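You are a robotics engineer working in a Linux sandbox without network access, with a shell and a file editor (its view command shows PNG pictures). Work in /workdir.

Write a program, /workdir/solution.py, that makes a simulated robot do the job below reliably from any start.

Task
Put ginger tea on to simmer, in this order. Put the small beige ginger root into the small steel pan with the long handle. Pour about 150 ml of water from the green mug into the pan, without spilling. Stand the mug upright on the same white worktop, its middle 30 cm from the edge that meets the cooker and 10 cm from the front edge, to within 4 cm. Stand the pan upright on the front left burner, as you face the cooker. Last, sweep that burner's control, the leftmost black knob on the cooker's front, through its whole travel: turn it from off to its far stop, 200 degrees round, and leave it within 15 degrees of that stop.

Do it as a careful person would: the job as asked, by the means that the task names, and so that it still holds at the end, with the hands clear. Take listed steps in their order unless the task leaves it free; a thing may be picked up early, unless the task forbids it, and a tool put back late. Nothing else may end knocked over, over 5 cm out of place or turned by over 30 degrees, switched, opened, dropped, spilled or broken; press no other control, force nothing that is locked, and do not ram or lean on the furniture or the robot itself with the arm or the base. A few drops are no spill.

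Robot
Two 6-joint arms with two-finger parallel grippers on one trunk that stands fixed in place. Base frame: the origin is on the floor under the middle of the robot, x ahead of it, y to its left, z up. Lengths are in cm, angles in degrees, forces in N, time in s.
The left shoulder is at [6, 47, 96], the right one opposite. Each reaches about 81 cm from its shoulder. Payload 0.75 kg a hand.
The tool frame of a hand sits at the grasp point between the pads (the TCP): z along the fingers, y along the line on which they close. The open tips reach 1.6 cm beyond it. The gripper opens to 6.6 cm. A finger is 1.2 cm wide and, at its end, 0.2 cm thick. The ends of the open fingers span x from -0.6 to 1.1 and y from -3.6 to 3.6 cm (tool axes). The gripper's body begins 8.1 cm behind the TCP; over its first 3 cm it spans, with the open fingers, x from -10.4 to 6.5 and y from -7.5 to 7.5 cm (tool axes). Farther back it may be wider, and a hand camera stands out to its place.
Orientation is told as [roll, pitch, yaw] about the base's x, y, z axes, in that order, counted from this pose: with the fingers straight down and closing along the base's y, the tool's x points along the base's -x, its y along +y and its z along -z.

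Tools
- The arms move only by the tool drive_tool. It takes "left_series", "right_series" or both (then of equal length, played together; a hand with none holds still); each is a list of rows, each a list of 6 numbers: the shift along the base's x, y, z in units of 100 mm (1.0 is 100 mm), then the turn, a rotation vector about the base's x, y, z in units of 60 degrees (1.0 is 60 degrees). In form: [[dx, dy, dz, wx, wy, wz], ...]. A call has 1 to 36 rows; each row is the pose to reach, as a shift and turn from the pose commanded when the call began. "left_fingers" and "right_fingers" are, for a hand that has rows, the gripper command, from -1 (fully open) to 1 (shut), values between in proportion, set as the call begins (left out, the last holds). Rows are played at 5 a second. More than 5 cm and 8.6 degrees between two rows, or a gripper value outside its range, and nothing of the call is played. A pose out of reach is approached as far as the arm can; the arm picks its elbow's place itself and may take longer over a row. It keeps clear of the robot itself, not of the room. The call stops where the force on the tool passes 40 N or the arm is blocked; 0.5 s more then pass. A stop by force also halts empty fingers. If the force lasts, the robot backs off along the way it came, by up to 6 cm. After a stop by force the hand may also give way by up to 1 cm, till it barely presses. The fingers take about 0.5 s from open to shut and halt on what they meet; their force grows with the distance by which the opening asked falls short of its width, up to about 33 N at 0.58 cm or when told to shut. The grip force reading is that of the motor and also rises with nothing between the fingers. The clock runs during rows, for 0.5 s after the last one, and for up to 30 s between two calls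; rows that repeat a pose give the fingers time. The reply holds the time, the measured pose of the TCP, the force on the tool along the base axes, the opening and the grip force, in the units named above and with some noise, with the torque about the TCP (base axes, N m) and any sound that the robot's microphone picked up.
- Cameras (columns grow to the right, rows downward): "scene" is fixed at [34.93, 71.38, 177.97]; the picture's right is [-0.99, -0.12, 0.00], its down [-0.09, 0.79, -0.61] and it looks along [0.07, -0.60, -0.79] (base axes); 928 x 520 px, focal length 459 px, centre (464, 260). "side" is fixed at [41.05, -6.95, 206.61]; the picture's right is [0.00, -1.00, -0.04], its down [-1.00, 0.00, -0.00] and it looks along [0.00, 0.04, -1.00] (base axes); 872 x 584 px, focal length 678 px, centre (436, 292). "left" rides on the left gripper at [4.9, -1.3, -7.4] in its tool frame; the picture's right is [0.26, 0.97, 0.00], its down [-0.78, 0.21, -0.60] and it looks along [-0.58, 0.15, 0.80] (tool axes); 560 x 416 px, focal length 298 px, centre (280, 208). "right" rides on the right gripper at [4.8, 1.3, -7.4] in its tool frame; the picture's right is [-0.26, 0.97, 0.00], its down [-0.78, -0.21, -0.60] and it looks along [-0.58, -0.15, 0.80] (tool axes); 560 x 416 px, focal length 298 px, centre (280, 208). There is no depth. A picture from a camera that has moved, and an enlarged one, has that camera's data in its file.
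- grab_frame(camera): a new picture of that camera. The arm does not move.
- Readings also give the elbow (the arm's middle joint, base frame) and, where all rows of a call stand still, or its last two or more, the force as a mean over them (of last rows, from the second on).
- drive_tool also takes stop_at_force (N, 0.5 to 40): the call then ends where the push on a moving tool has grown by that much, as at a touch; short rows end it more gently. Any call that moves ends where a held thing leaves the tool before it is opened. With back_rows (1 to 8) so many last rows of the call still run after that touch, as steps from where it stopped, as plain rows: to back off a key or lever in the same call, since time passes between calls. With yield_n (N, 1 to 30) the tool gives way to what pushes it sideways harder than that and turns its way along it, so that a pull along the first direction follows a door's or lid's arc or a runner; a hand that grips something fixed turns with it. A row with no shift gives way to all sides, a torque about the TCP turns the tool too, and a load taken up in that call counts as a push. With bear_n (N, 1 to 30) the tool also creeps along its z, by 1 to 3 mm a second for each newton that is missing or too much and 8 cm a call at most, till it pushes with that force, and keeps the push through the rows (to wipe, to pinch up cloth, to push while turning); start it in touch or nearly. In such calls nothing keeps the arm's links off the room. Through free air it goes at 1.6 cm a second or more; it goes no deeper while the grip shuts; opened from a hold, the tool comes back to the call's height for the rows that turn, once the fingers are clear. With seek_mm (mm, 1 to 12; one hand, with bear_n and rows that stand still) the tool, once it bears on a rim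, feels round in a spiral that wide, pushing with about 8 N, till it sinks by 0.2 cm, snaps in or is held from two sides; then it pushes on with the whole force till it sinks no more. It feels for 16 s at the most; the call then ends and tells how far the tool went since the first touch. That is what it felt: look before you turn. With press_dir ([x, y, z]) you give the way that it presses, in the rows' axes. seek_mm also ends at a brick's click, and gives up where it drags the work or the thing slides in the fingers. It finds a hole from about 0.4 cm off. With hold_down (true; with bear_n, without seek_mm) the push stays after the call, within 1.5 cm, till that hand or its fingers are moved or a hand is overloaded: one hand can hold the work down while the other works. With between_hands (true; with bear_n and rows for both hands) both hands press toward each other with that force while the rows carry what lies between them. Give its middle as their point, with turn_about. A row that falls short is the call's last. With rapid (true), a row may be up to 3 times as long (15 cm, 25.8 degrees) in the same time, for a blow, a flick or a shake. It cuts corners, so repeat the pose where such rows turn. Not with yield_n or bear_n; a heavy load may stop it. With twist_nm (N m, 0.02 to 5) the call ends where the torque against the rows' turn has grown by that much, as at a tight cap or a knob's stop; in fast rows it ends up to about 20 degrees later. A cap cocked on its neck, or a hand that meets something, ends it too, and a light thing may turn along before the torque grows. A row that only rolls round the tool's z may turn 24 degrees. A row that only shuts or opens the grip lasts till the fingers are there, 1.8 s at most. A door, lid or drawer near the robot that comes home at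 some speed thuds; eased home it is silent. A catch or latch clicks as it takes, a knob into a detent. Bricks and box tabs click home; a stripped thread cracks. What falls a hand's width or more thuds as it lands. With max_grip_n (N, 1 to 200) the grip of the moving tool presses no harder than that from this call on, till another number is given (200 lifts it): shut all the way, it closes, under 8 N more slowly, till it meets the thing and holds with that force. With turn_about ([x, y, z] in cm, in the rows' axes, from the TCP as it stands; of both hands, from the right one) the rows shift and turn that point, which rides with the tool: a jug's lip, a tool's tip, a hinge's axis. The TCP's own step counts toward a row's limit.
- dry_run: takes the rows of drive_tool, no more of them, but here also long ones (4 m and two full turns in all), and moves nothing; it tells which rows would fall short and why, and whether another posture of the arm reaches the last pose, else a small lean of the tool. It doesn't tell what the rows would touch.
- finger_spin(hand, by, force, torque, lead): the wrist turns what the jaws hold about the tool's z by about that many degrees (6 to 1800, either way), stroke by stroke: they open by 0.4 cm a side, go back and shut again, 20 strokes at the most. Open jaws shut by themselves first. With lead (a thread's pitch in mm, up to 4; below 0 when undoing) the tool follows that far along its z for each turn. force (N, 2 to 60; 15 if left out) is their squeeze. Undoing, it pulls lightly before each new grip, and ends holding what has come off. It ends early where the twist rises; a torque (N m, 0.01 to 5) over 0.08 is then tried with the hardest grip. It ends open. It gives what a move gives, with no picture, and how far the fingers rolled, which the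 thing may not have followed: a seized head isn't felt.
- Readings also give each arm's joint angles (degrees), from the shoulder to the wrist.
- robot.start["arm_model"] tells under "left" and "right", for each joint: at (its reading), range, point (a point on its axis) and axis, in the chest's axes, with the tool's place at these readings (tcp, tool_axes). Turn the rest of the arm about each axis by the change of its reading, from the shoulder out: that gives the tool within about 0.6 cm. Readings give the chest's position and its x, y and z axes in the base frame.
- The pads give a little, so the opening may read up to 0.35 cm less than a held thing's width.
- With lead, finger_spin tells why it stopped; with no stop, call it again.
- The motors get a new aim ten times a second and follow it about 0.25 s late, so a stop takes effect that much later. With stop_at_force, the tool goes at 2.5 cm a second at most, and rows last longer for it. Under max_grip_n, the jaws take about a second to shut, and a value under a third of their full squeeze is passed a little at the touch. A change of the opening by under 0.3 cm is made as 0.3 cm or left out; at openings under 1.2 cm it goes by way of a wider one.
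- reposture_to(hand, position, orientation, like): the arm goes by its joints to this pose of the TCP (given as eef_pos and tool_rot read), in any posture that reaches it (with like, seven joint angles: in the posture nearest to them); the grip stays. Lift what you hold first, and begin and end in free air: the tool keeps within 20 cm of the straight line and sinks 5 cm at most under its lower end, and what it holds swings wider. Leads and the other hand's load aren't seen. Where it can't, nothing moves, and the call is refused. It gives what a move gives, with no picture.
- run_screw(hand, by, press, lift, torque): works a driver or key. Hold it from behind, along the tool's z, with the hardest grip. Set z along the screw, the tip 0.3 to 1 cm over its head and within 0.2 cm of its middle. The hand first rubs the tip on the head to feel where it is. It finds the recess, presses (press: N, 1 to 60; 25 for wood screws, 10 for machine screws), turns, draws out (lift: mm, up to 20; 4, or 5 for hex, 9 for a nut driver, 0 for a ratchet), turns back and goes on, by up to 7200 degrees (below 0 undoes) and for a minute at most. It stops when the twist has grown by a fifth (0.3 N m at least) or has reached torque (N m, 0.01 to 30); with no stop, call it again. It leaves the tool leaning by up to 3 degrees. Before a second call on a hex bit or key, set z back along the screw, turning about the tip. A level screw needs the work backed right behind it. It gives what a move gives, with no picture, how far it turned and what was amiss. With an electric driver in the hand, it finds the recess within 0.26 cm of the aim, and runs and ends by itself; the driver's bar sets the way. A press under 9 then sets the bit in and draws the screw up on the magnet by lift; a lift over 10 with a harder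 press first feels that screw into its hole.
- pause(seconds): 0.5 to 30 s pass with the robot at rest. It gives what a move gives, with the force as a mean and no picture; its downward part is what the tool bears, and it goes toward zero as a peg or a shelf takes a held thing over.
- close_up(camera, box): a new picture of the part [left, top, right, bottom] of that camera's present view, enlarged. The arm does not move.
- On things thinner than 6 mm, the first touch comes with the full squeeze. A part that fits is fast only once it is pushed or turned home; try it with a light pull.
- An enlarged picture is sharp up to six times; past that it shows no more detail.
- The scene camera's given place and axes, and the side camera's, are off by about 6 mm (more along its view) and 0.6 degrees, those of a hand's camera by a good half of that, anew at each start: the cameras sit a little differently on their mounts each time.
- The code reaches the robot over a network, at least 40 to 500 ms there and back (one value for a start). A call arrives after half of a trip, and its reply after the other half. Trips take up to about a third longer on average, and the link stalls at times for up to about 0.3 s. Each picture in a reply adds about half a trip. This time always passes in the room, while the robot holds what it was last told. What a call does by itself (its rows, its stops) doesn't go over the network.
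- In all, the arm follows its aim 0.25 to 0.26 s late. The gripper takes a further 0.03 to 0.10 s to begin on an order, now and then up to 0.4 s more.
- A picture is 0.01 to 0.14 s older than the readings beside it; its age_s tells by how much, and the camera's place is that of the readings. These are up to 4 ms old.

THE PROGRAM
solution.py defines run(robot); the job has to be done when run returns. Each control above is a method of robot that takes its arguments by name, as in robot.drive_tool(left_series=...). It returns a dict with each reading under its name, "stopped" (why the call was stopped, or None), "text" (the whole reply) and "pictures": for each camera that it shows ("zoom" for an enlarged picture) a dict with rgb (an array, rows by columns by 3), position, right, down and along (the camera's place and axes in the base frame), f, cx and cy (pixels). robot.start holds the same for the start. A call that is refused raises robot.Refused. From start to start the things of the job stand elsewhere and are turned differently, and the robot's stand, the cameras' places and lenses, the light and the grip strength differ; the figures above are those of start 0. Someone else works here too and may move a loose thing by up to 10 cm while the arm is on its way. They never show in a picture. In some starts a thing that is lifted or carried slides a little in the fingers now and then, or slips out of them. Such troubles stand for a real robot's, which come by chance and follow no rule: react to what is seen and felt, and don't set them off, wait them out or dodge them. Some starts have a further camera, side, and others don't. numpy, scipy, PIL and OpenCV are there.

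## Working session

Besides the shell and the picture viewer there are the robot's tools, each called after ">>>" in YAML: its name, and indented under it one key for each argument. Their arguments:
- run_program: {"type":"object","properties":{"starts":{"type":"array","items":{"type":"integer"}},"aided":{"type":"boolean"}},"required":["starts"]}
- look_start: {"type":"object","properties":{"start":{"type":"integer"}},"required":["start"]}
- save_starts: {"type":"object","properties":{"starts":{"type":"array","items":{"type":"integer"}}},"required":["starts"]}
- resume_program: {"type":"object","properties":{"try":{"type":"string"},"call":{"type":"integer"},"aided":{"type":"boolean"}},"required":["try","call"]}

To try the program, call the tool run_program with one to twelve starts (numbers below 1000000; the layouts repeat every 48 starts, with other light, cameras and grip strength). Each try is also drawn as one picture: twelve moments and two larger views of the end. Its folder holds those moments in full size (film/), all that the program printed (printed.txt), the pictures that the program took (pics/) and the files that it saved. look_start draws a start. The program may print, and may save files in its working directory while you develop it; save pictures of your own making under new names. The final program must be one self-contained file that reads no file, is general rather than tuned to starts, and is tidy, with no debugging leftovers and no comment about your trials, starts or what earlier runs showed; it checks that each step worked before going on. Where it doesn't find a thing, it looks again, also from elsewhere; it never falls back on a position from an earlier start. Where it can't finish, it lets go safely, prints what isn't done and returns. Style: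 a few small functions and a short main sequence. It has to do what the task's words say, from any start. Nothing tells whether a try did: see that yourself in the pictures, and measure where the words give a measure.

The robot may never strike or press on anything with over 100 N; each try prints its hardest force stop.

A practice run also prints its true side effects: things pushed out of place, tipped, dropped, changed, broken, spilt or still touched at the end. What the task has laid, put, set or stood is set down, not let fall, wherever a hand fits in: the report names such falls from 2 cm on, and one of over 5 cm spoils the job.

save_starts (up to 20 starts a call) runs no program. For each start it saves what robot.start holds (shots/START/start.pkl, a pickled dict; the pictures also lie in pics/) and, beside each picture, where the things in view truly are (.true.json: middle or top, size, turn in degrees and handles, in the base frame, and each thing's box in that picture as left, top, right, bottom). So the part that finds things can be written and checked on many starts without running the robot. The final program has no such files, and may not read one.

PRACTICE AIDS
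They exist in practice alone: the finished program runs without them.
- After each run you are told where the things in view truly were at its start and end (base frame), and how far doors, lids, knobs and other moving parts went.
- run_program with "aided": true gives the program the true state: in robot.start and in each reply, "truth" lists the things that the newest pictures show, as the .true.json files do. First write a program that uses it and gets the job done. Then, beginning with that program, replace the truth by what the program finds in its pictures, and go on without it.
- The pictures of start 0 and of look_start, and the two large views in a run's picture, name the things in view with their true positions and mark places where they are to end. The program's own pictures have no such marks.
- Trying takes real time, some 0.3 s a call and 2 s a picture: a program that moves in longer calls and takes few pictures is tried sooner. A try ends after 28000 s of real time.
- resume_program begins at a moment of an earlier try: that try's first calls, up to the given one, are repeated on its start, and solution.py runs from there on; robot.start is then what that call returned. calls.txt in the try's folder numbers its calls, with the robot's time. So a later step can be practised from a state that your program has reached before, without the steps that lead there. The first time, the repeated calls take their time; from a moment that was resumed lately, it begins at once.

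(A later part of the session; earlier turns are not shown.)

>>> run_program:
  starts: [14403,14421,14429,14441,14400,14422,14402,14406,14427,14417,14401,14423]

```text
start 14403: the program ran to its end; ended at 409 s after 254 calls; force stops 0; side effects: none; picture: runs/088_start14403/film.png
truly, at the start (base frame, cm): ginger root middle [39.0, 11.7, 92.4], turned -78.0 degrees; milk pan middle [56.9, 16.9, 96.3], turned -125.0 degrees; mug middle [43.4, 27.9, 96.1], turned 150.0 degrees; left worktop top [49.0, 38.0, 91.4], turned -90.0 degrees; front left ring top [51.5, -11.5, 94.6], turned -90.0 degrees; front left knob middle [31.8, -7.9, 85.3], turned to 0.0 degrees (shut 0.0, open 200.0); back right knob middle [31.8, -45.0, 85.3], turned to 0.0 degrees (shut 0.0, open 200.0); front right knob middle [31.8, -56.1, 85.3], turned to 0.0 degrees (shut 0.0, open 200.0); burner cap middle [51.5, -52.5, 92.7], turned -90.0 degrees; right hob grate middle [63.2, -49.6, 92.7], turned -90.0 degrees; back left knob middle [31.8, -19.0, 85.3], turned to 0.0 degrees (shut 0.0, open 200.0); pink gerbera middle [76.2, 13.6, 115.6], turned -90.0 degrees
truly, at the end (base frame, cm): ginger root middle [50.9, -10.2, 96.1], turned -27.0 degrees; milk pan middle [46.8, -17.4, 99.5], turned -127.0 degrees; mug middle [45.4, 35.8, 96.1], turned 161.0 degrees; left worktop top [49.0, 38.0, 91.4], turned -90.0 degrees; front left ring top [51.5, -11.5, 94.6], turned -90.0 degrees; front left knob middle [31.8, -7.9, 85.3], turned to 198.2 degrees (shut 0.0, open 200.0); back right knob middle [31.8, -45.0, 85.3], turned to 0.0 degrees (shut 0.0, open 200.0); front right knob middle [31.8, -56.1, 85.3], turned to 0.0 degrees (shut 0.0, open 200.0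); burner cap middle [51.5, -52.5, 92.7], turned -90.0 degrees; right hob grate middle [63.2, -49.6, 92.7], turned -90.0 degrees; back left knob middle [31.8, -19.0, 85.3], turned to 0.0 degrees (shut 0.0, open 200.0)
truly, parts that move: front left knob turns from 0 (shut) to 200 (open) degrees: 0 at the start, 0 to 200 on the way, 198.2 at the end; back right knob turns from 0 (shut) to 200 (open) degrees: 0 at the start, 0 to 0 on the way, 0 at the end; front right knob turns from 0 (shut) to 200 (open) degrees: 0 at the start, 0 to 0 on the way, 0 at the end; back left knob turns from 0 (shut) to 200 (open) degrees: 0 at the start, 0 to 0 on the way, 0 at the end; utensil drawer slides from 0 (shut) to 400 (open) mm: 0 at the start, 0 to 0 on the way, 0 at the end; oven door turns from 0 (shut) to 88 (open) degrees: -0 at the start, -0 to -0 on the way, -0 at the end
poured 169.33184402849002
STOP stopped in row 3 (right hand): the held thing left the tool; the commanded 
STOP stopped in row 5 (right hand): the held thing left the tool; the commanded 
Done.

start 14421: the program ran to its end; ended at 451 s after 229 calls; force stops 0; side effects: none; picture: runs/088_start14421/film.png
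truly, at the start (base frame, cm): ginger root middle [38.3, 11.3, 92.4], turned -90.0 degrees; milk pan middle [56.9, 16.9, 96.3], turned -125.0 degrees; mug middle [43.4, 27.9, 96.1], turned 150.0 degrees; left worktop top [49.0, 38.0, 91.4], turned -90.0 degrees; front left ring top [51.5, -11.5, 94.6], turned -90.0 degrees; front left knob middle [31.8, -7.9, 85.3], turned to 0.0 degrees (shut 0.0, open 200.0); back right knob middle [31.8, -45.0, 85.3], turned to 0.0 degrees (shut 0.0, open 200.0); front right knob middle [31.8, -56.1, 85.3], turned to 0.0 degrees (shut 0.0, open 200.0); burner cap middle [51.5, -52.5, 92.7], turned -90.0 degrees; right hob grate middle [63.2, -49.6, 92.7], turned -90.0 degrees; back left knob middle [31.8, -19.0, 85.3], turned to 0.0 degrees (shut 0.0, open 200.0)
truly, at the end (base frame, cm): ginger root middle [51.5, -10.9, 96.1], turned -23.0 degrees; milk pan middle [46.6, -18.0, 99.5], turned -127.0 degrees; mug middle [45.6, 36.0, 96.1], turned 156.0 degrees; left worktop top [49.0, 38.0, 91.4], turned -90.0 degrees; front left ring top [51.5, -11.5, 94.6], turned -90.0 degrees; front left knob middle [31.8, -7.9, 85.3], turned to 200.0 degrees (shut 0.0, open 200.0); back right knob middle [31.8, -45.0, 85.3], turned to 0.0 degrees (shut 0.0, open 200.0); front right knob middle [31.8, -56.1, 85.3], turned to 0.0 degrees (shut 0.0, open 200.0); burner cap middle [51.5, -52.5, 92.7], turned -90.0 degrees; right hob grate middle [63.2, -49.6, 92.7], turned -90.0 degrees; back left knob middle [31.8, -19.0, 85.3], turned to 0.0 degrees (shut 0.0, open 200.0)
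truly, parts that move: front left knob turns from 0 (shut) to 200 (open) degrees: 0 at the start, 0 to 200 on the way, 200 at the end; back right knob turns from 0 (shut) to 200 (open) degrees: 0 at the start, 0 to 0 on the way, 0 at the end; front right knob turns from 0 (shut) to 200 (open) degrees: 0 at the start, 0 to 0 on the way, 0 at the end; back left knob turns from 0 (shut) to 200 (open) degrees: 0 at the start, 0 to 0 on the way, 0 at the end; utensil drawer slides from 0 (shut) to 400 (open) mm: 0 at the start, 0 to 0 on the way, 0 at the end; oven door turns from 0 (shut) to 88 (open) degrees: -0 at the start, -0 to -0 on the way, -0 at the end
poured 184.72564803108
Done.

start 14429: the program ran to its end; ended at 372 s after 245 calls; force stops 0; side effects: none; picture: runs/088_start14429/film.png
truly, at the start (base frame, cm): ginger root middle [37.8, 11.0, 92.4], turned -84.0 degrees; milk pan middle [56.9, 16.9, 96.3], turned -125.0 degrees; mug middle [43.4, 27.9, 96.1], turned 150.0 degrees; left worktop top [49.0, 38.0, 91.4], turned -90.0 degrees; front left ring top [51.5, -11.5, 94.6], turned -90.0 degrees; front left knob middle [31.8, -7.9, 85.3], turned to 0.0 degrees (shut 0.0, open 200.0); back right knob middle [31.8, -45.0, 85.3], turned to 0.0 degrees (shut 0.0, open 200.0); front right knob middle [31.8, -56.1, 85.3], turned to 0.0 degrees (shut 0.0, open 200.0); burner cap middle [51.5, -52.5, 92.7], turned -90.0 degrees; right hob grate middle [63.2, -49.6, 92.7], turned -90.0 degrees; back left knob middle [31.8, -19.0, 85.3], turned to 0.0 degrees (shut 0.0, open 200.0)
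truly, at the end (base frame, cm): ginger root middle [50.6, -11.4, 96.1], turned -27.0 degrees; milk pan middle [46.6, -17.8, 99.5], turned -126.0 degrees; mug middle [45.6, 37.2, 96.1], turned 152.0 degrees; left worktop top [49.0, 38.0, 91.4], turned -90.0 degrees; front left ring top [51.5, -11.5, 94.6], turned -90.0 degrees; front left knob middle [31.8, -7.9, 85.3], turned to 200.0 degrees (shut 0.0, open 200.0); back right knob middle [31.8, -45.0, 85.3], turned to 0.0 degrees (shut 0.0, open 200.0); front right knob middle [31.8, -56.1, 85.3], turned to 0.0 degrees (shut 0.0, open 200.0); burner cap middle [51.5, -52.5, 92.7], turned -90.0 degrees; right hob grate middle [63.2, -49.6, 92.7], turned -90.0 degrees; back left knob middle [31.8, -19.0, 85.3], turned to 0.0 degrees (shut 0.0, open 200.0)
truly, parts that move: front left knob turns from 0 (shut) to 200 (open) degrees: 0 at the start, 0 to 200 on the way, 200 at the end; back right knob turns from 0 (shut) to 200 (open) degrees: 0 at the start, 0 to 0 on the way, 0 at the end; front right knob turns from 0 (shut) to 200 (open) degrees: 0 at the start, 0 to 0 on the way, 0 at the end; back left knob turns from 0 (shut) to 200 (open) degrees: 0 at the start, 0 to 0 on the way, 0 at the end; utensil drawer slides from 0 (shut) to 400 (open) mm: 0 at the start, 0 to 0 on the way, 0 at the end; oven door turns from 0 (shut) to 88 (open) degrees: -0 at the start, -0 to -0 on the way, -0 at the end
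poured 166.44550577800436
Done.

start 14441: the program ran to its end; ended at 409 s after 240 calls; force stops 0; side effects: none; picture: runs/088_start14441/film.png
truly, at the start (base frame, cm): ginger root middle [38.7, 9.1, 92.4], turned 117.0 degrees; milk pan middle [56.9, 16.9, 96.3], turned -125.0 degrees; mug middle [43.4, 27.9, 96.1], turned 150.0 degrees; left worktop top [49.0, 38.0, 91.4], turned -90.0 degrees; front left ring top [51.5, -11.5, 94.6], turned -90.0 degrees; front left knob middle [31.8, -7.9, 85.3], turned to 0.0 degrees (shut 0.0, open 200.0); back right knob middle [31.8, -45.0, 85.3], turned to 0.0 degrees (shut 0.0, open 200.0); front right knob middle [31.8, -56.1, 85.3], turned to 0.0 degrees (shut 0.0, open 200.0); burner cap middle [51.5, -52.5, 92.7], turned -90.0 degrees; right hob grate middle [63.2, -49.6, 92.7], turned -90.0 degrees; back left knob middle [31.8, -19.0, 85.3], turned to 0.0 degrees (shut 0.0, open 200.0)
truly, at the end (base frame, cm): ginger root middle [51.6, -12.1, 96.1], turned 148.0 degrees; milk pan middle [47.0, -18.3, 99.5], turned -133.0 degrees; mug middle [45.7, 35.4, 96.1], turned 158.0 degrees; left worktop top [49.0, 38.0, 91.4], turned -90.0 degrees; front left ring top [51.5, -11.5, 94.6], turned -90.0 degrees; front left knob middle [31.8, -7.9, 85.3], turned to 200.0 degrees (shut 0.0, open 200.0); back right knob middle [31.8, -45.0, 85.3], turned to 0.0 degrees (shut 0.0, open 200.0); front right knob middle [31.8, -56.1, 85.3], turned to 0.0 degrees (shut 0.0, open 200.0); burner cap middle [51.5, -52.5, 92.7], turned -90.0 degrees; right hob grate middle [63.2, -49.6, 92.7], turned -90.0 degrees; back left knob middle [31.8, -19.0, 85.3], turned to 0.0 degrees (shut 0.0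, open 200.0)
truly, parts that move: front left knob turns from 0 (shut) to 200 (open) degrees: 0 at the start, 0 to 200 on the way, 200 at the end; back right knob turns from 0 (shut) to 200 (open) degrees: 0 at the start, 0 to 0 on the way, 0 at the end; front right knob turns from 0 (shut) to 200 (open) degrees: 0 at the start, 0 to 0 on the way, 0 at the end; back left knob turns from 0 (shut) to 200 (open) degrees: 0 at the start, 0 to 0 on the way, 0 at the end; utensil drawer slides from 0 (shut) to 400 (open) mm: 0 at the start, 0 to 0 on the way, 0 at the end; oven door turns from 0 (shut) to 88 (open) degrees: -0 at the start, -0 to -0 on the way, -0 at the end
poured 169.33184402849002
Done.

start 14400: the program ran to its end; ended at 417 s after 235 calls; force stops 0; side effects: ginger root was let fall 4 cm into its place; picture: runs/088_start14400/film.png
truly, at the start (base frame, cm): ginger root middle [43.6, 0.8, 92.4], turned -80.0 degrees; milk pan middle [61.9, 1.9, 96.3], turned -125.0 degrees; mug middle [48.4, 12.9, 96.1], turned 150.0 degrees; left worktop top [54.0, 23.0, 91.4], turned -90.0 degrees; front left ring top [56.5, -26.5, 94.6], turned -90.0 degrees; front left knob middle [36.8, -22.9, 85.3], turned to 0.0 degrees (shut 0.0, open 200.0); back right knob middle [36.8, -60.0, 85.3], turned to 0.0 degrees (shut 0.0, open 200.0); back left knob middle [36.8, -34.0, 85.3], turned to 0.0 degrees (shut 0.0, open 200.0); front right knob middle [36.8, -71.1, 85.3], turned to 0.0 degrees (shut 0.0, open 200.0); burner cap middle [56.5, -67.5, 92.7], turned -90.0 degrees; burner cap middle [56.5, -26.5, 92.7], turned -90.0 degrees
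truly, at the end (base frame, cm): ginger root middle [57.7, -26.2, 96.1], turned -15.0 degrees; milk pan middle [50.9, -31.6, 99.5], turned -125.0 degrees; mug middle [51.1, 21.6, 96.1], turned 158.0 degrees; left worktop top [54.0, 23.0, 91.4], turned -90.0 degrees; front left ring top [56.5, -26.5, 94.6], turned -90.0 degrees; front left knob middle [36.8, -22.9, 85.3], turned to 200.0 degrees (shut 0.0, open 200.0); back right knob middle [36.8, -60.0, 85.3], turned to 0.0 degrees (shut 0.0, open 200.0); back left knob middle [36.8, -34.0, 85.3], turned to 0.0 degrees (shut 0.0, open 200.0); front right knob middle [36.8, -71.1, 85.3], turned to 0.0 degrees (shut 0.0, open 200.0); burner cap middle [56.5, -67.5, 92.7], turned -90.0 degrees; burner cap middle [56.5, -26.5, 92.7], turned -90.0 degrees
truly, parts that move: front left knob turns from 0 (shut) to 200 (open) degrees: 0 at the start, 0 to 200 on the way, 200 at the end; back right knob turns from 0 (shut) to 200 (open) degrees: 0 at the start, 0 to 0 on the way, 0 at the end; back left knob turns from 0 (shut) to 200 (open) degrees: 0 at the start, 0 to 0 on the way, 0 at the end; front right knob turns from 0 (shut) to 200 (open) degrees: 0 at the start, 0 to 0 on the way, 0 at the end; utensil drawer slides from 0 (shut) to 400 (open) mm: 0 at the start, 0 to 0 on the way, 0 at the end; oven door turns from 0 (shut) to 88 (open) degrees: -0 at the start, -0 to -0 on the way, -0 at the end
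poured 152.97592727573812
Done.

start 14422: the program ran to its end; ended at 353 s after 227 calls; force stops 0; side effects: ginger root was let fall 4 cm into its place; picture: runs/088_start14422/film.png
truly, at the start (base frame, cm): ginger root middle [43.7, 1.2, 92.4], turned -77.0 degrees; milk pan middle [61.9, 1.9, 96.3], turned -125.0 degrees; mug middle [48.4, 12.9, 96.1], turned 150.0 degrees; left worktop top [54.0, 23.0, 91.4], turned -90.0 degrees; front left ring top [56.5, -26.5, 94.6], turned -90.0 degrees; front left knob middle [36.8, -22.9, 85.3], turned to 0.0 degrees (shut 0.0, open 200.0); back right knob middle [36.8, -60.0, 85.3], turned to 0.0 degrees (shut 0.0, open 200.0); back left knob middle [36.8, -34.0, 85.3], turned to 0.0 degrees (shut 0.0, open 200.0); front right knob middle [36.8, -71.1, 85.3], turned to 0.0 degrees (shut 0.0, open 200.0); burner cap middle [56.5, -67.5, 92.7], turned -90.0 degrees; burner cap middle [56.5, -26.5, 92.7], turned -90.0 degrees
truly, at the end (base frame, cm): ginger root middle [57.4, -25.1, 96.2], turned -34.0 degrees; milk pan middle [51.9, -31.4, 99.5], turned -124.0 degrees; mug middle [49.8, 22.3, 96.1], turned 149.0 degrees; left worktop top [54.0, 23.0, 91.4], turned -90.0 degrees; front left ring top [56.5, -26.5, 94.6], turned -90.0 degrees; front left knob middle [36.8, -22.9, 85.3], turned to 198.2 degrees (shut 0.0, open 200.0); back right knob middle [36.8, -60.0, 85.3], turned to 0.0 degrees (shut 0.0, open 200.0); back left knob middle [36.8, -34.0, 85.3], turned to 0.0 degrees (shut 0.0, open 200.0); front right knob middle [36.8, -71.1, 85.3], turned to 0.0 degrees (shut 0.0, open 200.0); burner cap middle [56.5, -67.5, 92.7], turned -90.0 degrees; burner cap middle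 [56.5, -26.5, 92.7], turned -90.0 degrees
truly, parts that move: front left knob turns from 0 (shut) to 200 (open) degrees: 0 at the start, 0 to 200 on the way, 198.2 at the end; back right knob turns from 0 (shut) to 200 (open) degrees: 0 at the start, 0 to 0 on the way, 0 at the end; back left knob turns from 0 (shut) to 200 (open) degrees: 0 at the start, 0 to 0 on the way, 0 at the end; front right knob turns from 0 (shut) to 200 (open) degrees: 0 at the start, 0 to 0 on the way, 0 at the end; utensil drawer slides from 0 (shut) to 400 (open) mm: 0 at the start, 0 to 0 on the way, 0 at the end; oven door turns from 0 (shut) to 88 (open) degrees: -0 at the start, -0 to -0 on the way, -0 at the end
poured 150.08958902525254
STOP stopped in row 4 (right hand): the held thing left the tool; the commanded 
Done.

start 14402: the program ran to its end; ended at 454 s after 226 calls; force stops 0; side effects: none; picture: runs/088_start14402/film.png
truly, at the start (base frame, cm): ginger root middle [38.5, -6.6, 92.4], turned 97.0 degrees; milk pan middle [56.9, -3.2, 96.3], turned -125.0 degrees; mug middle [43.5, 7.9, 96.1], turned 150.0 degrees; left worktop top [49.0, 18.0, 91.4], turned -90.0 degrees; front left ring top [51.5, -31.5, 94.6], turned -90.0 degrees; front left knob middle [31.8, -27.9, 85.3], turned to 0.0 degrees (shut 0.0, open 200.0); burner cap middle [51.5, -31.5, 92.7], turned -90.0 degrees; back left knob middle [31.8, -39.0, 85.3], turned to 0.0 degrees (shut 0.0, open 200.0)
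truly, at the end (base frame, cm): ginger root middle [50.6, -31.1, 96.1], turned 146.0 degrees; milk pan middle [46.7, -37.2, 99.5], turned -124.0 degrees; mug middle [45.3, 17.6, 96.1], turned 142.0 degrees; left worktop top [49.0, 18.0, 91.4], turned -90.0 degrees; front left ring top [51.5, -31.5, 94.6], turned -90.0 degrees; front left knob middle [31.8, -27.9, 85.3], turned to 200.0 degrees (shut 0.0, open 200.0); back left knob middle [31.8, -39.0, 85.3], turned to 0.0 degrees (shut 0.0, open 200.0); back right knob middle [31.8, -65.0, 85.3], turned to 0.0 degrees (shut 0.0, open 200.0); burner cap middle [51.5, -31.5, 92.7], turned -90.0 degrees; burner cap middle [51.5, -72.5, 92.7], turned -90.0 degrees; front right knob middle [31.8, -76.1, 85.3], turned to 0.0 degrees (shut 0.0, open 200.0); left hob grate middle [63.1, -34.4, 92.7], turned -90.0 degrees
truly, parts that move: front left knob turns from 0 (shut) to 200 (open) degrees: 0 at the start, 0 to 200 on the way, 200 at the end; back left knob turns from 0 (shut) to 200 (open) degrees: 0 at the start, 0 to 0 on the way, 0 at the end; back right knob turns from 0 (shut) to 200 (open) degrees: 0 at the start, 0 to 0 on the way, 0 at the end; front right knob turns from 0 (shut) to 200 (open) degrees: 0 at the start, 0 to 0 on the way, 0 at the end; utensil drawer slides from 0 (shut) to 400 (open) mm: 0 at the start, 0 to 0 on the way, 0 at the end; oven door turns from 0 (shut) to 88 (open) degrees: -0 at the start, -0 to -0 on the way, -0 at the end
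poured 134.69578502266253
Done.

start 14406: the program ran to its end; ended at 457 s after 260 calls; force stops 0; side effects: ginger root was let fall 2 cm into its place; picture: runs/088_start14406/film.png
truly, at the start (base frame, cm): ginger root middle [34.6, -10.2, 92.4], turned 92.0 degrees; milk pan middle [51.9, -8.1, 96.3], turned -125.0 degrees; mug middle [38.4, 2.9, 96.1], turned 150.0 degrees; left worktop top [44.0, 13.0, 91.4], turned -90.0 degrees; front left ring top [46.5, -36.5, 94.6], turned -90.0 degrees; front left knob middle [26.8, -32.9, 85.3], turned to 0.0 degrees (shut 0.0, open 200.0); burner cap middle [46.5, -36.5, 92.7], turned -90.0 degrees; pink gerbera middle [71.2, -11.4, 115.6], turned -90.0 degrees; back left knob middle [26.8, -44.0, 85.3], turned to 0.0 degrees (shut 0.0, open 200.0)
truly, at the end (base frame, cm): ginger root middle [45.2, -36.1, 96.1], turned 132.0 degrees; milk pan middle [41.5, -42.8, 99.5], turned -124.0 degrees; mug middle [40.6, 12.6, 96.1], turned 140.0 degrees; left worktop top [44.0, 13.0, 91.4], turned -90.0 degrees; front left ring top [46.5, -36.5, 94.6], turned -90.0 degrees; front left knob middle [26.8, -32.9, 85.3], turned to 200.0 degrees (shut 0.0, open 200.0); back left knob middle [26.8, -44.0, 85.3], turned to 0.0 degrees (shut 0.0, open 200.0); burner cap middle [46.5, -36.5, 92.7], turned -90.0 degrees; left hob grate middle [58.2, -39.3, 92.7], turned -90.0 degrees; back right knob middle [26.8, -70.0, 85.3], turned to 0.0 degrees (shut 0.0, open 200.0); burner cap middle [46.5, -77.5, 92.7], turned -90.0 degrees
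truly, parts that move: front left knob turns from 0 (shut) to 200 (open) degrees: 0 at the start, 0 to 200 on the way, 200 at the end; back left knob turns from 0 (shut) to 200 (open) degrees: 0 at the start, 0 to 0 on the way, 0 at the end; back right knob turns from 0 (shut) to 200 (open) degrees: 0 at the start, 0 to 0 on the way, 0 at the end; utensil drawer slides from 0 (shut) to 400 (open) mm: 0 at the start, 0 to 0 on the way, 0 at the end; front right knob turns from 0 (shut) to 200 (open) degrees: 0 at the start, 0 to 0 on the way, 0 at the end; oven door turns from 0 (shut) to 88 (open) degrees: -0 at the start, -0 to -0 on the way, -0 at the end
STOP stopped in row 5 (left hand): the held thing left the tool; the commanded p
Setback: the ginger isn't between the fingers
poured 155.86226552622378
STOP stopped in row 3 (right hand): the held thing left the tool; the commanded 
Done.

start 14427: the program ran to its end; ended at 425 s after 246 calls; force stops 0; side effects: none; picture: runs/088_start14427/film.png
truly, at the start (base frame, cm): ginger root middle [38.2, 4.4, 92.4], turned -72.0 degrees; milk pan middle [56.9, 6.9, 96.3], turned -125.0 degrees; mug middle [43.4, 17.9, 96.1], turned 150.0 degrees; left worktop top [49.0, 28.0, 91.4], turned -90.0 degrees; front left ring top [51.5, -21.5, 94.6], turned -90.0 degrees; front left knob middle [31.8, -17.9, 85.3], turned to 0.0 degrees (shut 0.0, open 200.0); back right knob middle [31.8, -55.0, 85.3], turned to 0.0 degrees (shut 0.0, open 200.0); burner cap middle [51.5, -62.5, 92.7], turned -90.0 degrees; back left knob middle [31.8, -29.0, 85.3], turned to 0.0 degrees (shut 0.0, open 200.0); front right knob middle [31.8, -66.1, 85.3], turned to 0.0 degrees (shut 0.0, open 200.0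); burner cap middle [51.5, -21.5, 92.7], turned -90.0 degrees; right hob grate middle [63.2, -59.6, 92.7], turned -90.0 degrees; left hob grate middle [63.2, -24.4, 92.7], turned -90.0 degrees
truly, at the end (base frame, cm): ginger root middle [52.2, -22.4, 96.1], turned -35.0 degrees; milk pan middle [47.7, -28.7, 99.5], turned -129.0 degrees; mug middle [46.0, 26.2, 96.1], turned 157.0 degrees; left worktop top [49.0, 28.0, 91.4], turned -90.0 degrees; front left ring top [51.5, -21.5, 94.6], turned -90.0 degrees; front left knob middle [31.8, -17.9, 85.3], turned to 200.0 degrees (shut 0.0, open 200.0); back right knob middle [31.8, -55.0, 85.3], turned to 0.0 degrees (shut 0.0, open 200.0); back left knob middle [31.8, -29.0, 85.3], turned to 0.0 degrees (shut 0.0, open 200.0); front right knob middle [31.8, -66.1, 85.3], turned to 0.0 degrees (shut 0.0, open 200.0); burner cap middle [51.5, -62.5, 92.7], turned -90.0 degrees; burner cap middle [51.5, -21.5, 92.7], turned -90.0 degrees; right hob grate middle [63.2, -59.6, 92.7], turned -90.0 degrees
truly, parts that move: front left knob turns from 0 (shut) to 200 (open) degrees: 0 at the start, 0 to 200 on the way, 200 at the end; back right knob turns from 0 (shut) to 200 (open) degrees: 0 at the start, 0 to 0 on the way, 0 at the end; back left knob turns from 0 (shut) to 200 (open) degrees: 0 at the start, 0 to 0 on the way, 0 at the end; front right knob turns from 0 (shut) to 200 (open) degrees: 0 at the start, 0 to 0 on the way, 0 at the end; utensil drawer slides from 0 (shut) to 400 (open) mm: 0 at the start, 0 to 0 on the way, 0 at the end; oven door turns from 0 (shut) to 88 (open) degrees: -0 at the start, -0 to -0 on the way, -0 at the end
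poured 162.5970547773569
STOP stopped in row 5 (right hand): the held thing left the tool; the commanded 
STOP stopped in row 7 (right hand): the held thing left the tool; the commanded 
STOP stopped in row 12 (right hand): the held thing left the tool; the commanded
Done.

start 14417: the program ran to its end; ended at 441 s after 271 calls; force stops 0; side effects: none; picture: runs/088_start14417/film.png
truly, at the start (base frame, cm): ginger root middle [39.3, 8.2, 92.4], turned 78.0 degrees; milk pan middle [56.9, 11.9, 96.3], turned -125.0 degrees; mug middle [43.4, 22.9, 96.1], turned 150.0 degrees; left worktop top [49.0, 33.0, 91.4], turned -90.0 degrees; front left ring top [51.5, -16.5, 94.6], turned -90.0 degrees; front left knob middle [31.8, -12.9, 85.3], turned to 0.0 degrees (shut 0.0, open 200.0); back right knob middle [31.8, -50.0, 85.3], turned to 0.0 degrees (shut 0.0, open 200.0); burner cap middle [51.5, -57.5, 92.7], turned -90.0 degrees; front right knob middle [31.8, -61.1, 85.3], turned to 0.0 degrees (shut 0.0, open 200.0); back left knob middle [31.8, -24.0, 85.3], turned to 0.0 degrees (shut 0.0, open 200.0); right hob grate middle [63.2, -54.6, 92.7], turned -90.0 degrees; burner cap middle [51.5, -16.5, 92.7], turned -90.0 degrees
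truly, at the end (base frame, cm): ginger root middle [51.0, -12.4, 96.1], turned 156.0 degrees; milk pan middle [46.7, -20.6, 99.5], turned -123.0 degrees; mug middle [46.0, 30.5, 96.1], turned 166.0 degrees; left worktop top [49.0, 33.0, 91.4], turned -90.0 degrees; front left ring top [51.5, -16.5, 94.6], turned -90.0 degrees; front left knob middle [31.8, -12.9, 85.3], turned to 200.0 degrees (shut 0.0, open 200.0); back right knob middle [31.8, -50.0, 85.3], turned to 0.0 degrees (shut 0.0, open 200.0); front right knob middle [31.8, -61.1, 85.3], turned to 0.0 degrees (shut 0.0, open 200.0); burner cap middle [51.5, -57.5, 92.7], turned -90.0 degrees; back left knob middle [31.8, -24.0, 85.3], turned to 0.0 degrees (shut 0.0, open 200.0); right hob grate middle [63.2, -54.6, 92.7], turned -90.0 degrees
truly, parts that move: front left knob turns from 0 (shut) to 200 (open) degrees: 0 at the start, 0 to 200 on the way, 200 at the end; back right knob turns from 0 (shut) to 200 (open) degrees: 0 at the start, 0 to 0 on the way, 0 at the end; front right knob turns from 0 (shut) to 200 (open) degrees: 0 at the start, 0 to 0 on the way, 0 at the end; back left knob turns from 0 (shut) to 200 (open) degrees: 0 at the start, 0 to 0 on the way, 0 at the end; utensil drawer slides from 0 (shut) to 400 (open) mm: 0 at the start, 0 to 0 on the way, 0 at the end; oven door turns from 0 (shut) to 88 (open) degrees: -0 at the start, -0 to -0 on the way, -0 at the end
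poured 146.24113802460496
Done.

start 14401: the program ran to its end; ended at 405 s after 229 calls; force stops 2, the hardest at 40 N; side effects: none; picture: runs/088_start14401/film.png
truly, at the start (base frame, cm): ginger root middle [33.5, -2.9, 92.4], turned 70.0 degrees; milk pan middle [51.9, 1.9, 96.3], turned -125.0 degrees; mug middle [38.4, 12.9, 96.1], turned 150.0 degrees; left worktop top [44.0, 23.0, 91.4], turned -90.0 degrees; front left ring top [46.5, -26.5, 94.6], turned -90.0 degrees; front left knob middle [26.8, -22.9, 85.3], turned to 0.0 degrees (shut 0.0, open 200.0); back right knob middle [26.8, -60.0, 85.3], turned to 0.0 degrees (shut 0.0, open 200.0); back left knob middle [26.8, -34.0, 85.3], turned to 0.0 degrees (shut 0.0, open 200.0); burner cap middle [46.5, -67.5, 92.7], turned -90.0 degrees; burner cap middle [46.5, -26.5, 92.7], turned -90.0 degrees; right hob grate middle [58.2, -64.6, 92.7], turned -90.0 degrees; front right knob middle [26.8, -71.1, 85.3], turned to 0.0 degrees (shut 0.0, open 200.0); left hob grate middle [58.2, -29.4, 92.7], turned -90.0 degrees
truly, at the end (base frame, cm): ginger root middle [46.1, -23.8, 96.1], turned 142.0 degrees; milk pan middle [41.5, -31.1, 99.5], turned -124.0 degrees; mug middle [40.4, 20.9, 96.1], turned 157.0 degrees; left worktop top [44.0, 23.0, 91.4], turned -90.0 degrees; front left ring top [46.5, -26.5, 94.6], turned -90.0 degrees; front left knob middle [26.8, -22.9, 85.3], turned to 200.0 degrees (shut 0.0, open 200.0); back right knob middle [26.8, -60.0, 85.3], turned to 0.0 degrees (shut 0.0, open 200.0); back left knob middle [26.8, -34.0, 85.3], turned to 0.0 degrees (shut 0.0, open 200.0); burner cap middle [46.5, -67.5, 92.7], turned -90.0 degrees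; burner cap middle [46.5, -26.5, 92.7], turned -90.0 degrees; front right knob middle [26.8, -71.1, 85.3], turned to 0.0 degrees (shut 0.0, open 200.0); right hob grate middle [58.2, -64.6, 92.7], turned -90.0 degrees; left hob grate middle [58.2, -29.3, 92.7], turned -90.0 degrees; orange middle [64.9, 29.8, 98.0], turned -54.0 degrees
truly, parts that move: front left knob turns from 0 (shut) to 200 (open) degrees: 0 at the start, 0 to 200 on the way, 200 at the end; back right knob turns from 0 (shut) to 200 (open) degrees: 0 at the start, 0 to 0 on the way, 0 at the end; back left knob turns from 0 (shut) to 200 (open) degrees: 0 at the start, 0 to 0 on the way, 0 at the end; front right knob turns from 0 (shut) to 200 (open) degrees: 0 at the start, 0 to 0 on the way, 0 at the end; utensil drawer slides from 0 (shut) to 400 (open) mm: 0 at the start, 0 to 0 on the way, 0 at the end; oven door turns from 0 (shut) to 88 (open) degrees: -0 at the start, -0 to -0 on the way, -0 at the end
poured 151.05170177541436
STOP stopped in row 9 (right hand): the force on the tool passed its limit at 40
STOP stopped in row 1 (right hand): the force on the tool passed its limit at 40
STOP stopped in row 3 (right hand): the held thing left the tool; the commanded 
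Done.

start 14423: the program ran to its end; ended at 451 s after 239 calls; force stops 0; side effects: none; picture: runs/088_start14423/film.png
truly, at the start (base frame, cm): ginger root middle [33.2, 16.6, 92.4], turned -69.0 degrees; milk pan middle [51.9, 16.9, 96.3], turned -125.0 degrees; mug middle [38.4, 27.9, 96.1], turned 150.0 degrees; left worktop top [44.0, 38.0, 91.4], turned -90.0 degrees; front left ring top [46.5, -11.5, 94.6], turned -90.0 degrees; front left knob middle [26.8, -7.9, 85.3], turned to 0.0 degrees (shut 0.0, open 200.0); burner cap middle [46.5, -52.5, 92.7], turned -90.0 degrees; back right knob middle [26.8, -45.0, 85.3], turned to 0.0 degrees (shut 0.0, open 200.0); front right knob middle [26.8, -56.1, 85.3], turned to 0.0 degrees (shut 0.0, open 200.0); right hob grate middle [58.2, -49.6, 92.7], turned -90.0 degrees; back left knob middle [26.8, -19.0, 85.3], turned to 0.0 degrees (shut 0.0, open 200.0); pink gerbera middle [71.2, 13.6, 115.6], turned -90.0 degrees
truly, at the end (base frame, cm): ginger root middle [45.3, -11.1, 96.1], turned -17.0 degrees; milk pan middle [41.2, -18.0, 99.5], turned -125.0 degrees; mug middle [39.7, 34.6, 96.1], turned 163.0 degrees; left worktop top [44.0, 38.0, 91.4], turned -90.0 degrees; front left ring top [46.5, -11.5, 94.6], turned -90.0 degrees; front left knob middle [26.8, -7.9, 85.3], turned to 200.0 degrees (shut 0.0, open 200.0); burner cap middle [46.5, -52.5, 92.7], turned -90.0 degrees; back right knob middle [26.8, -45.0, 85.3], turned to 0.0 degrees (shut 0.0, open 200.0); front right knob middle [26.8, -56.1, 85.3], turned to 0.0 degrees (shut 0.0, open 200.0); right hob grate middle [58.2, -49.6, 92.7], turned -90.0 degrees; back left knob middle [26.8, -19.0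, 85.3], turned to 0.0 degrees (shut 0.0, open 200.0); orange middle [64.9, 44.8, 98.0], turned -54.0 degrees
truly, parts that move: front left knob turns from 0 (shut) to 200 (open) degrees: 0 at the start, 0 to 200 on the way, 200 at the end; back right knob turns from 0 (shut) to 200 (open) degrees: 0 at the start, 0 to 0 on the way, 0 at the end; front right knob turns from 0 (shut) to 200 (open) degrees: 0 at the start, 0 to 0 on the way, 0 at the end; back left knob turns from 0 (shut) to 200 (open) degrees: 0 at the start, 0 to 0 on the way, 0 at the end; utensil drawer slides from 0 (shut) to 400 (open) mm: 0 at the start, 0 to 0 on the way, 0 at the end; oven door turns from 0 (shut) to 88 (open) degrees: -0 at the start, -0 to -0 on the way, -0 at the end
poured 146.241138024605
Done.
```

```bash
cd /workdir; cat src/h_mug.py
```

```text
# ---------------------------------------------------------------- the water

def water_depth(view, mug):
    """How far below the rim the bluish waterline shows on the mug's far wall, and how plainly."""
    red, _, blue = np.moveaxis(np.log(view.rgb + 5), -1, 0)
    depths = np.arange(0.8, MUG_DEPTH + 0.5, 0.025)
    rim = mug[:3] + MUG_HEIGHT * Z + MUG_BORE * heading(bearing(mug[:3] - view.eye) + np.linspace(-85, 85, 41))

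    def strongest_step(lean):
        tint = sample(2 * blue - 3 * red, view.project(rim + depths[:, None, None] * (lean - Z))).mean(1)
        step = ndimage.gaussian_filter1d(tint, 3, order=1, mode="nearest") * 7.5
        return depths[step.argmax()], step.max() * np.exp(-0.5 * (norm(lean) / 0.12) ** 2)
    return max(map(strongest_step, grid((0.085, 0.085, 0), 0.01)), key=lambda found: found[1])


def tilt_holding(volume):
    """The tilt at which the mug just holds so many ml."""
    return np.interp(volume, (0, 154, 207, 260, 342), (80, 54, 45, 31, 0))


def measure_water(kitchen):
    """How many ml the mug holds, by three looks; None if no waterline shows. Notes the mug's best pose."""
    hand, volumes, fits = kitchen.left, [], []
    for distance in (21, 17, 14):
        mug, view = kitchen.look_down(hand, MUG, 2.5 * X + 7 * Z, distance, 86)
        zoomed = hand.close_up(view, mug[:3] + 7 * Z, 5)
        mug, score = fit([view, zoomed], mug_model, mug, [1, 1, 1, 5, 0, 0], 0.3)
        fits.append((mug, score))
        depth, plain = water_depth(zoomed, mug)
        print('water', mug[:4], round(score, 2), 'depth', round(depth, 2), round(plain, 2), 'ml', round((MUG_DEPTH - depth) * np.pi * MUG_BORE ** 2))  #dbg
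        if score > 0.27 and plain > np.interp(depth, (5, 7.5), (0.25, 0.1)):
            volumes.append((MUG_DEPTH - depth) * np.pi * MUG_BORE ** 2)
    kitchen.poses["mug"] = max(fits, key=lambda found: found[1])[0]
    return np.median(volumes) if volumes else None


def mug_grip(mug, back):
    """One finger goes through the ear, rolled to its slant, so that the mug stays hooked if the grip slackens."""
    axes = axes_of(mug) @ turn(17 * Y) @ aim(108, 26)
    return placed(np.array([7.05, 0, 4.95]), mug) + (3.1 - back) * axes[:, 2], axes


def hooked(axes):
    """How the mug sits in the hand when it has these axes there: the ear's bend is between the fingers."""
    return -axes @ [7.0, 0, 5.5] - Z, axes


def take_mug(kitchen):
    """Scoops the mug up: with the fingers pointing up a little, its weight keeps the ear on them.

    Gives how far the arm's readings in this posture are off those with which it looks from above.
    """
    hand, mug = kitchen.left, kitchen.poses["mug"]
    hand.travel(*mug_grip(mug, 10.7))
    for back, reach in ((6.7, 2.4), (3.5, 1)):
        view = hand.look()
        spots = [mug, *candidates(view, mug_model, mug, grid([reach] * 3, 0.3), [0], 0.3, 3)]
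        mug, score = best_fit(view, mug_model, spots, [2, 2, 2, 0.5, 0.5, 0.5], 0.6)
        print('near', mug, round(score, 2), turn_of(hand.skew))  #dbg
        if score < 0.3:
            raise Setback("the mug isn't before the fingers")
        hand.move(*mug_grip(mug, back), speed=5, within=0.25, left_fingers=0.12)
    shift, kitchen.poses["mug"] = mug[:3] - kitchen.poses["mug"][:3], mug
    hand.move(*mug_grip(mug, 0), speed=3, left_fingers=0.35)
    hand.grasp(MUG, mug, 200)
    hand.hold = hooked(HOOKED_AXES)
    hand.move(hand.place + 11 * Z, tipped_up(hand.axes, CARRYING_TIP), speed=6, within=1.5)
    return shift


def pouring_pose(hand, pan, tilt, rise=0.0):
    """The mug's lowest edge is over the pan as well as its lip, for water runs down to it.

    The wrist rolls to the left; a mug that has slid in the fingers leans some other way, which is left to it.
    """
    course = bearing(pan - SHOULDERS[hand.side])
    rolled = turn(-heading(course) * tilt) @ turn(Z * (course + 246)) @ HOOKED_AXES.T @ hand.hold[1]
    toward = heading(bearing(rolled[:, 2]))
    lean = turn(np.cross(Z, toward) * tilt)
    aside = MUG_HEIGHT / 2 * np.sin(np.radians(max(tilt, 30))) + 0.6
    edge = pan - aside * toward - 0.3 * rise * heading(course) + (PAN_HEIGHT + 0.6 + rise) * Z
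    return hand.bringing(edge - MUG_RADIUS * lean @ toward, turn(swing_between(rolled[:, 2], lean @ Z)) @ rolled)


def check_pan(kitchen, view):
    stands = kitchen.poses["pan"]
    handle, score = fit([view.without_cooker(kitchen.corner)], pan_handle, stands, [2, 2, 0, 0, 0, 0])
    print('handle', round(norm(handle[:2] - stands[:2]), 1), round(score, 2), end=' ')  #dbg
    if score < 0.2 or norm(handle[:2] - stands[:2]) > 2:
        raise Setback("the pan has been moved")


def watch_mug(kitchen, pan):
    """The right hand's camera tells how the mug leans in the left hand. Gives the pan's place for that arm."""
    hand, stands = kitchen.left, kitchen.poses["pan"]
    shift = np.r_[stands[:3] - pan, 0, 0, 0]
    view = kitchen.right.look(level=False)
    check_pan(kitchen, view)
    view = kitchen.right.close_up(view, placed(5 * Z, hand.held_pose() + shift), 11)
    slid = [hand.held_pose(turn([0, pitch, roll])) + shift for pitch in range(-10, 40, 10) for roll in (-10, 0, 10)]
    spots = [spot for pose in slid for spot in candidates(view, mug_body, pose, grid((4, 4, 3), 0.57), [0], 0.5, 3)]
    mug, _ = best_fit(view, mug_body, spots, [2, 2, 2, 0, 12, 12], 0.8)
    mug, score = fit([view], mug_body, mug, [2, 2, 2, 0, 12, 12], 0.5)
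    if score < 0.3:
        raise Setback("the mug doesn't show in the hand")
    hand.hold = hooked(turn(swing_between(HOOKED_AXES[:, 2], hand.axes.T @ axes_of(mug)[:, 2])) @ HOOKED_AXES)
    middles = placed(4.75 * Z, hand.held_pose()), placed(4.75 * Z, mug)
    new = stands + np.r_[middles[0] - middles[1], 0, 0, 0]  #dbg
    print('watch', round(score, 2), 'tilt', round(norm(mug[4:]), 1), 'slid', turn_of(hand.hold[1] @ HOOKED_AXES.T).round(), 'pan', (new[:3] - pan[:3]).round(1), true_tilt(hand, MUG), *(true_error(hand, np.r_[mug[:3], hand.held_pose()[3:]], stands) or ()))  #dbg
    return stands[:3] + middles[0] - middles[1]


def tip_mug(hand, pan, goal, step):
    """Tilts the mug over the pan, `step` degrees a row. Going back it rises, to make up for the arm's sag."""
    start = hand.held_tilt
    for _ in range(3):
        tilts = np.linspace(hand.held_tilt, goal, int(abs(goal - hand.held_tilt) / step) + 2)[1:]
        first, *rest = (pouring_pose(hand, pan + max(start - t, 0) / 6 * Z, t) for t in (*tilts, goal))
        hand.play(between((hand.place, hand.axes), first, 1, 4) + rest)
        if abs(hand.held_tilt - goal) < 4:
            return
    raise Setback("the mug can't be tilted")


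def pour(kitchen, volume):
    hand, pan = kitchen.left, np.r_[kitchen.poses["pan"][:2], WORKTOP_Z]
    ready, last = tilt_holding(volume) - 9, tilt_holding(kitchen.water_to_keep) - 0.5
    place, axes = pouring_pose(hand, pan, 20, rise=4.5)
    hand.move(np.r_[hand.place[:2], place[2] - 2], speed=6)
    hand.move(place, axes, speed=9, within=1.5)
    show(hand)  #dbg
    try:
        for rise in (2, 0.3):
            pan = watch_mug(kitchen, pan)
            hand.move(*pouring_pose(hand, pan, ready, rise), speed=6, within=0.6)
        for goal in ((ready + last) / 2, last):
            pan = watch_mug(kitchen, pan)
            tip_mug(hand, pan, goal, 1.0)
        hand.call("pause", seconds=2)
        show(hand); watch_mug(kitchen, pan); print('aimed', round(last, 1))  #dbg
    finally:
        if hand.load and hand.held_tilt > 40:
            tip_mug(hand, pan, 33, 3.8)
            show(hand, 'back')  #dbg
    watch_mug(kitchen, pan)


def leave_pan(hand):
    """Lifts the mug and swings it in by the wrist and the waist: far out, the shoulder is too weak to raise it."""
    lacking = WORKTOP_Z + PAN_HEIGHT + 4 - placed(MUG.cloud, hand.held_pose())[:, 2].min()
    tip = np.clip(3.6 * lacking, 0, 15)
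    axes = tipped_up(hand.axes, tip) @ turn(tip / 3 * Z)
    hand.move(*hand.about_wrist(axes), speed=6)
    show(hand, 'tipped'); print(round(lacking, 1), true_tilt(hand, MUG))  #dbg
    if norm(hand.span) > 52:
        hand.play([hand.about_wrist(turn(-4 * step * Z) @ axes @ turn(step * Z), step) for step in range(1, 16)])
        show(hand, 'swung'); print(true_tilt(hand, MUG))  #dbg


def stand_mug(kitchen, goal):
    """The tool comes down as it took the mug, which lands on its edge and is rolled upright as the grip eases."""
    hand = kitchen.left
    stand = np.r_[goal[:2] - 0.9 * heading(EAR_COURSE)[:2], kitchen.poses["mug"][2], EAR_COURSE, 0, 0]
    place, axes = hand.taken_at
    axes = turn(Z * (EAR_COURSE - bearing(axes @ HOOKED_AXES[:, 0]))) @ axes
    place = np.r_[(placed(7 * X, stand) + axes[:, 2])[:2], place[2]]
    landing = tipped_up(axes, np.clip(angle_between(Z, axes @ hand.hold[1][:, 2]) - 22, 0, 14))
    hanging = pose_of(place + landing @ hand.hold[0], landing @ hand.hold[1])
    shift = np.r_[stand[:2] - hanging[:2], max(stand[2] - placed(MUG.cloud, hanging)[:, 2].min() - 0.6, 0)]
    leave_pan(hand)
    hand.move(np.r_[(place + shift)[:2], hand.place[2]], tipped_up(axes, CARRYING_TIP), speed=8)
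    show(hand, 'carried')  #dbg
    hand.set_down(place + shift, landing)
    show(hand); print(shift, true_tilt(hand, MUG))  #dbg
    hand.move(place, axes, speed=2, left_fingers=0.45)
    print('rolled', hand.place - place, true_tilt(hand, MUG))  #dbg
    kitchen.poses["mug"] = stand
    hand.let_go(-7 * hand.axes[:, 2])


def add_water(kitchen):
    goal = kitchen.corner + [10, 30, 0]
    for _ in range(4):
        volume = measure_water(kitchen)
        if kitchen.water_to_keep is None:
            if volume is None:
                raise Setback("no water shows in the mug")
            kitchen.water_to_keep = volume - 150
        short = volume is not None and volume > kitchen.water_to_keep + 30
        if not short and norm(placed(0.9 * X, kitchen.poses["mug"])[:2] - goal[:2]) < 2.3:
            print('poured', kitchen.water_to_keep + 150 - (volume or 0))  #dbg
            return kitchen.park()
        if short:
            kitchen.overlook_pan()
        shift = take_mug(kitchen)
        try:
            if short:
                pour(kitchen, volume)
        finally:
            if kitchen.left.load:
                stand_mug(kitchen, goal + shift)
    raise Setback("the mug isn't emptied enough or isn't in its place")
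```

```bash
cd /workdir && for s in 14421 14402 14403; do echo == $s; grep -n -i "water\|pour\|level\|tilt" runs/088_start$s/log.txt | cut -c1-200 | head -60; done
```

```text
== 14421
13:water [ 44.82  26.9   92.18 149.89] 0.35 depth 3.7 0.42 ml 200
15:water [ 44.8   26.98  92.28 149.78] 0.37 depth 3.85 0.42 ml 194
17:water [ 44.82  26.94  92.3  149.78] 0.35 depth 3.83 0.42 ml 195
22:handle 0.1 0.6 watch 0.6 tilt 15.9 slid [ 2.  5. -1.] pan [-0.6 -1.9 -1.8] 
23:handle 0.0 0.62 watch 0.68 tilt 36.8 slid [2. 5. 1.] pan [-0.5 -0.8  0.4] 
24:handle 0.1 0.59 watch 0.69 tilt 38.1 slid [1. 5. 1.] pan [-0. -0.  0.] 
25:handle 0.1 0.61 watch 0.46 tilt 51.4 slid [1. 5. 4.] pan [-0.4 -0.6  0.7] 
27:handle 0.1 0.6 watch 0.44 tilt 75.5 slid [1. 3. 1.] pan [-0.  -0.3  0. ] 
30:handle 0.1 0.6 watch 0.65 tilt 34.1 slid [2. 5. 0.] pan [ 0.5  0.9 -1.1] 
40:water [ 46.96  35.1   92.14 155.55] 0.37 depth 8.13 0.25 ml 30
42:water [ 45.86  35.76  92.22 158.47] 0.33 depth 8.63 0.2 ml 11
44:water [ 45.87  35.42  92.75 157.5 ] 0.41 depth 8.95 0.12 ml -2
45:poured 184.72564803108
== 14402
13:water [ 44.85   7.52  90.6  149.48] 0.45 depth 3.15 0.4 ml 221
15:water [ 44.64   7.49  90.93 150.29] 0.41 depth 3.33 0.42 ml 215
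17:water [ 44.62   7.51  91.27 150.38] 0.35 depth 3.45 0.41 ml 210
22:handle 0.1 0.71 watch 0.5 tilt 15.2 slid [1. 3. 1.] pan [ 1.7  0.8 -0. ] 
23:handle 0.1 0.7 watch 0.56 tilt 33.5 slid [1. 4. 1.] pan [-0.  -0.   0.3] 
24:handle 0.1 0.7 watch 0.57 tilt 34.1 slid [1. 4. 1.] pan [0. 0. 0.] 
25:handle 0.1 0.7 watch 0.72 tilt 51.4 slid [1. 4. 0.] pan [-0.1 -0.1  0.4] 
27:handle 0.1 0.7 watch 0.46 tilt 65.5 slid [2. 7. 3.] pan [-0.1  0.1  0.7] 
30:handle 0.1 0.71 watch 0.58 tilt 36.7 slid [1. 5. 1.] pan [-0.1 -0.  -0.5] 
42:water [ 46.45  16.92  90.81 142.06] 0.42 depth 6.75 0.14 ml 83
44:water [ 46.45  17.02  91.26 142.1 ] 0.31 depth 6.8 0.19 ml 81
46:water [ 46.28  16.95  91.38 141.91] 0.34 depth 6.85 0.17 ml 79
47:poured 134.69578502266253
== 14403
13:water [ 45.44  27.28  91.15 149.78] 0.39 depth 3.8 0.45 ml 196
15:water [ 45.39  27.28  91.21 149.7 ] 0.38 depth 3.73 0.46 ml 199
17:water [ 45.37  27.23  91.22 149.55] 0.38 depth 3.68 0.44 ml 201
22:handle 0.2 0.6 watch 0.63 tilt 20.6 slid [ 1.  1. -5.] pan [ 0.3 -0.4 -0.8] 
23:handle 0.2 0.62 watch 0.67 tilt 36.7 slid [ 1.  1. -4.] pan [-0.1 -0.3  0.4] 
24:handle 0.2 0.61 watch 0.68 tilt 37.3 slid [ 1.  1. -3.] pan [ 0.   0.1 -0. ] 
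25:handle 0.2 0.62 watch 0.5 tilt 52.0 slid [ 1.  1. -2.] pan [-0.2 -0.2  0.6] 
27:handle 0.2 0.63 watch 0.45 tilt 73.6 slid [ 1.  0. -4.] pan [-0.  -0.2  0.1] 
30:handle 0.1 0.64 watch 0.61 tilt 33.8 slid [ 1.  1. -4.] pan [ 0.2  0.2 -0.8] 
40:water [ 47.52  35.38  91.12 160.84] 0.39 depth 8.13 0.29 ml 30
42:water [ 45.23  35.74  91.52 161.5 ] 0.27 depth 1.23 0.07 ml 295
44:water [ 47.25  35.4   91.07 160.95] 0.49 depth 4.28 0.07 ml 178
45:poured 169.33184402849002
```

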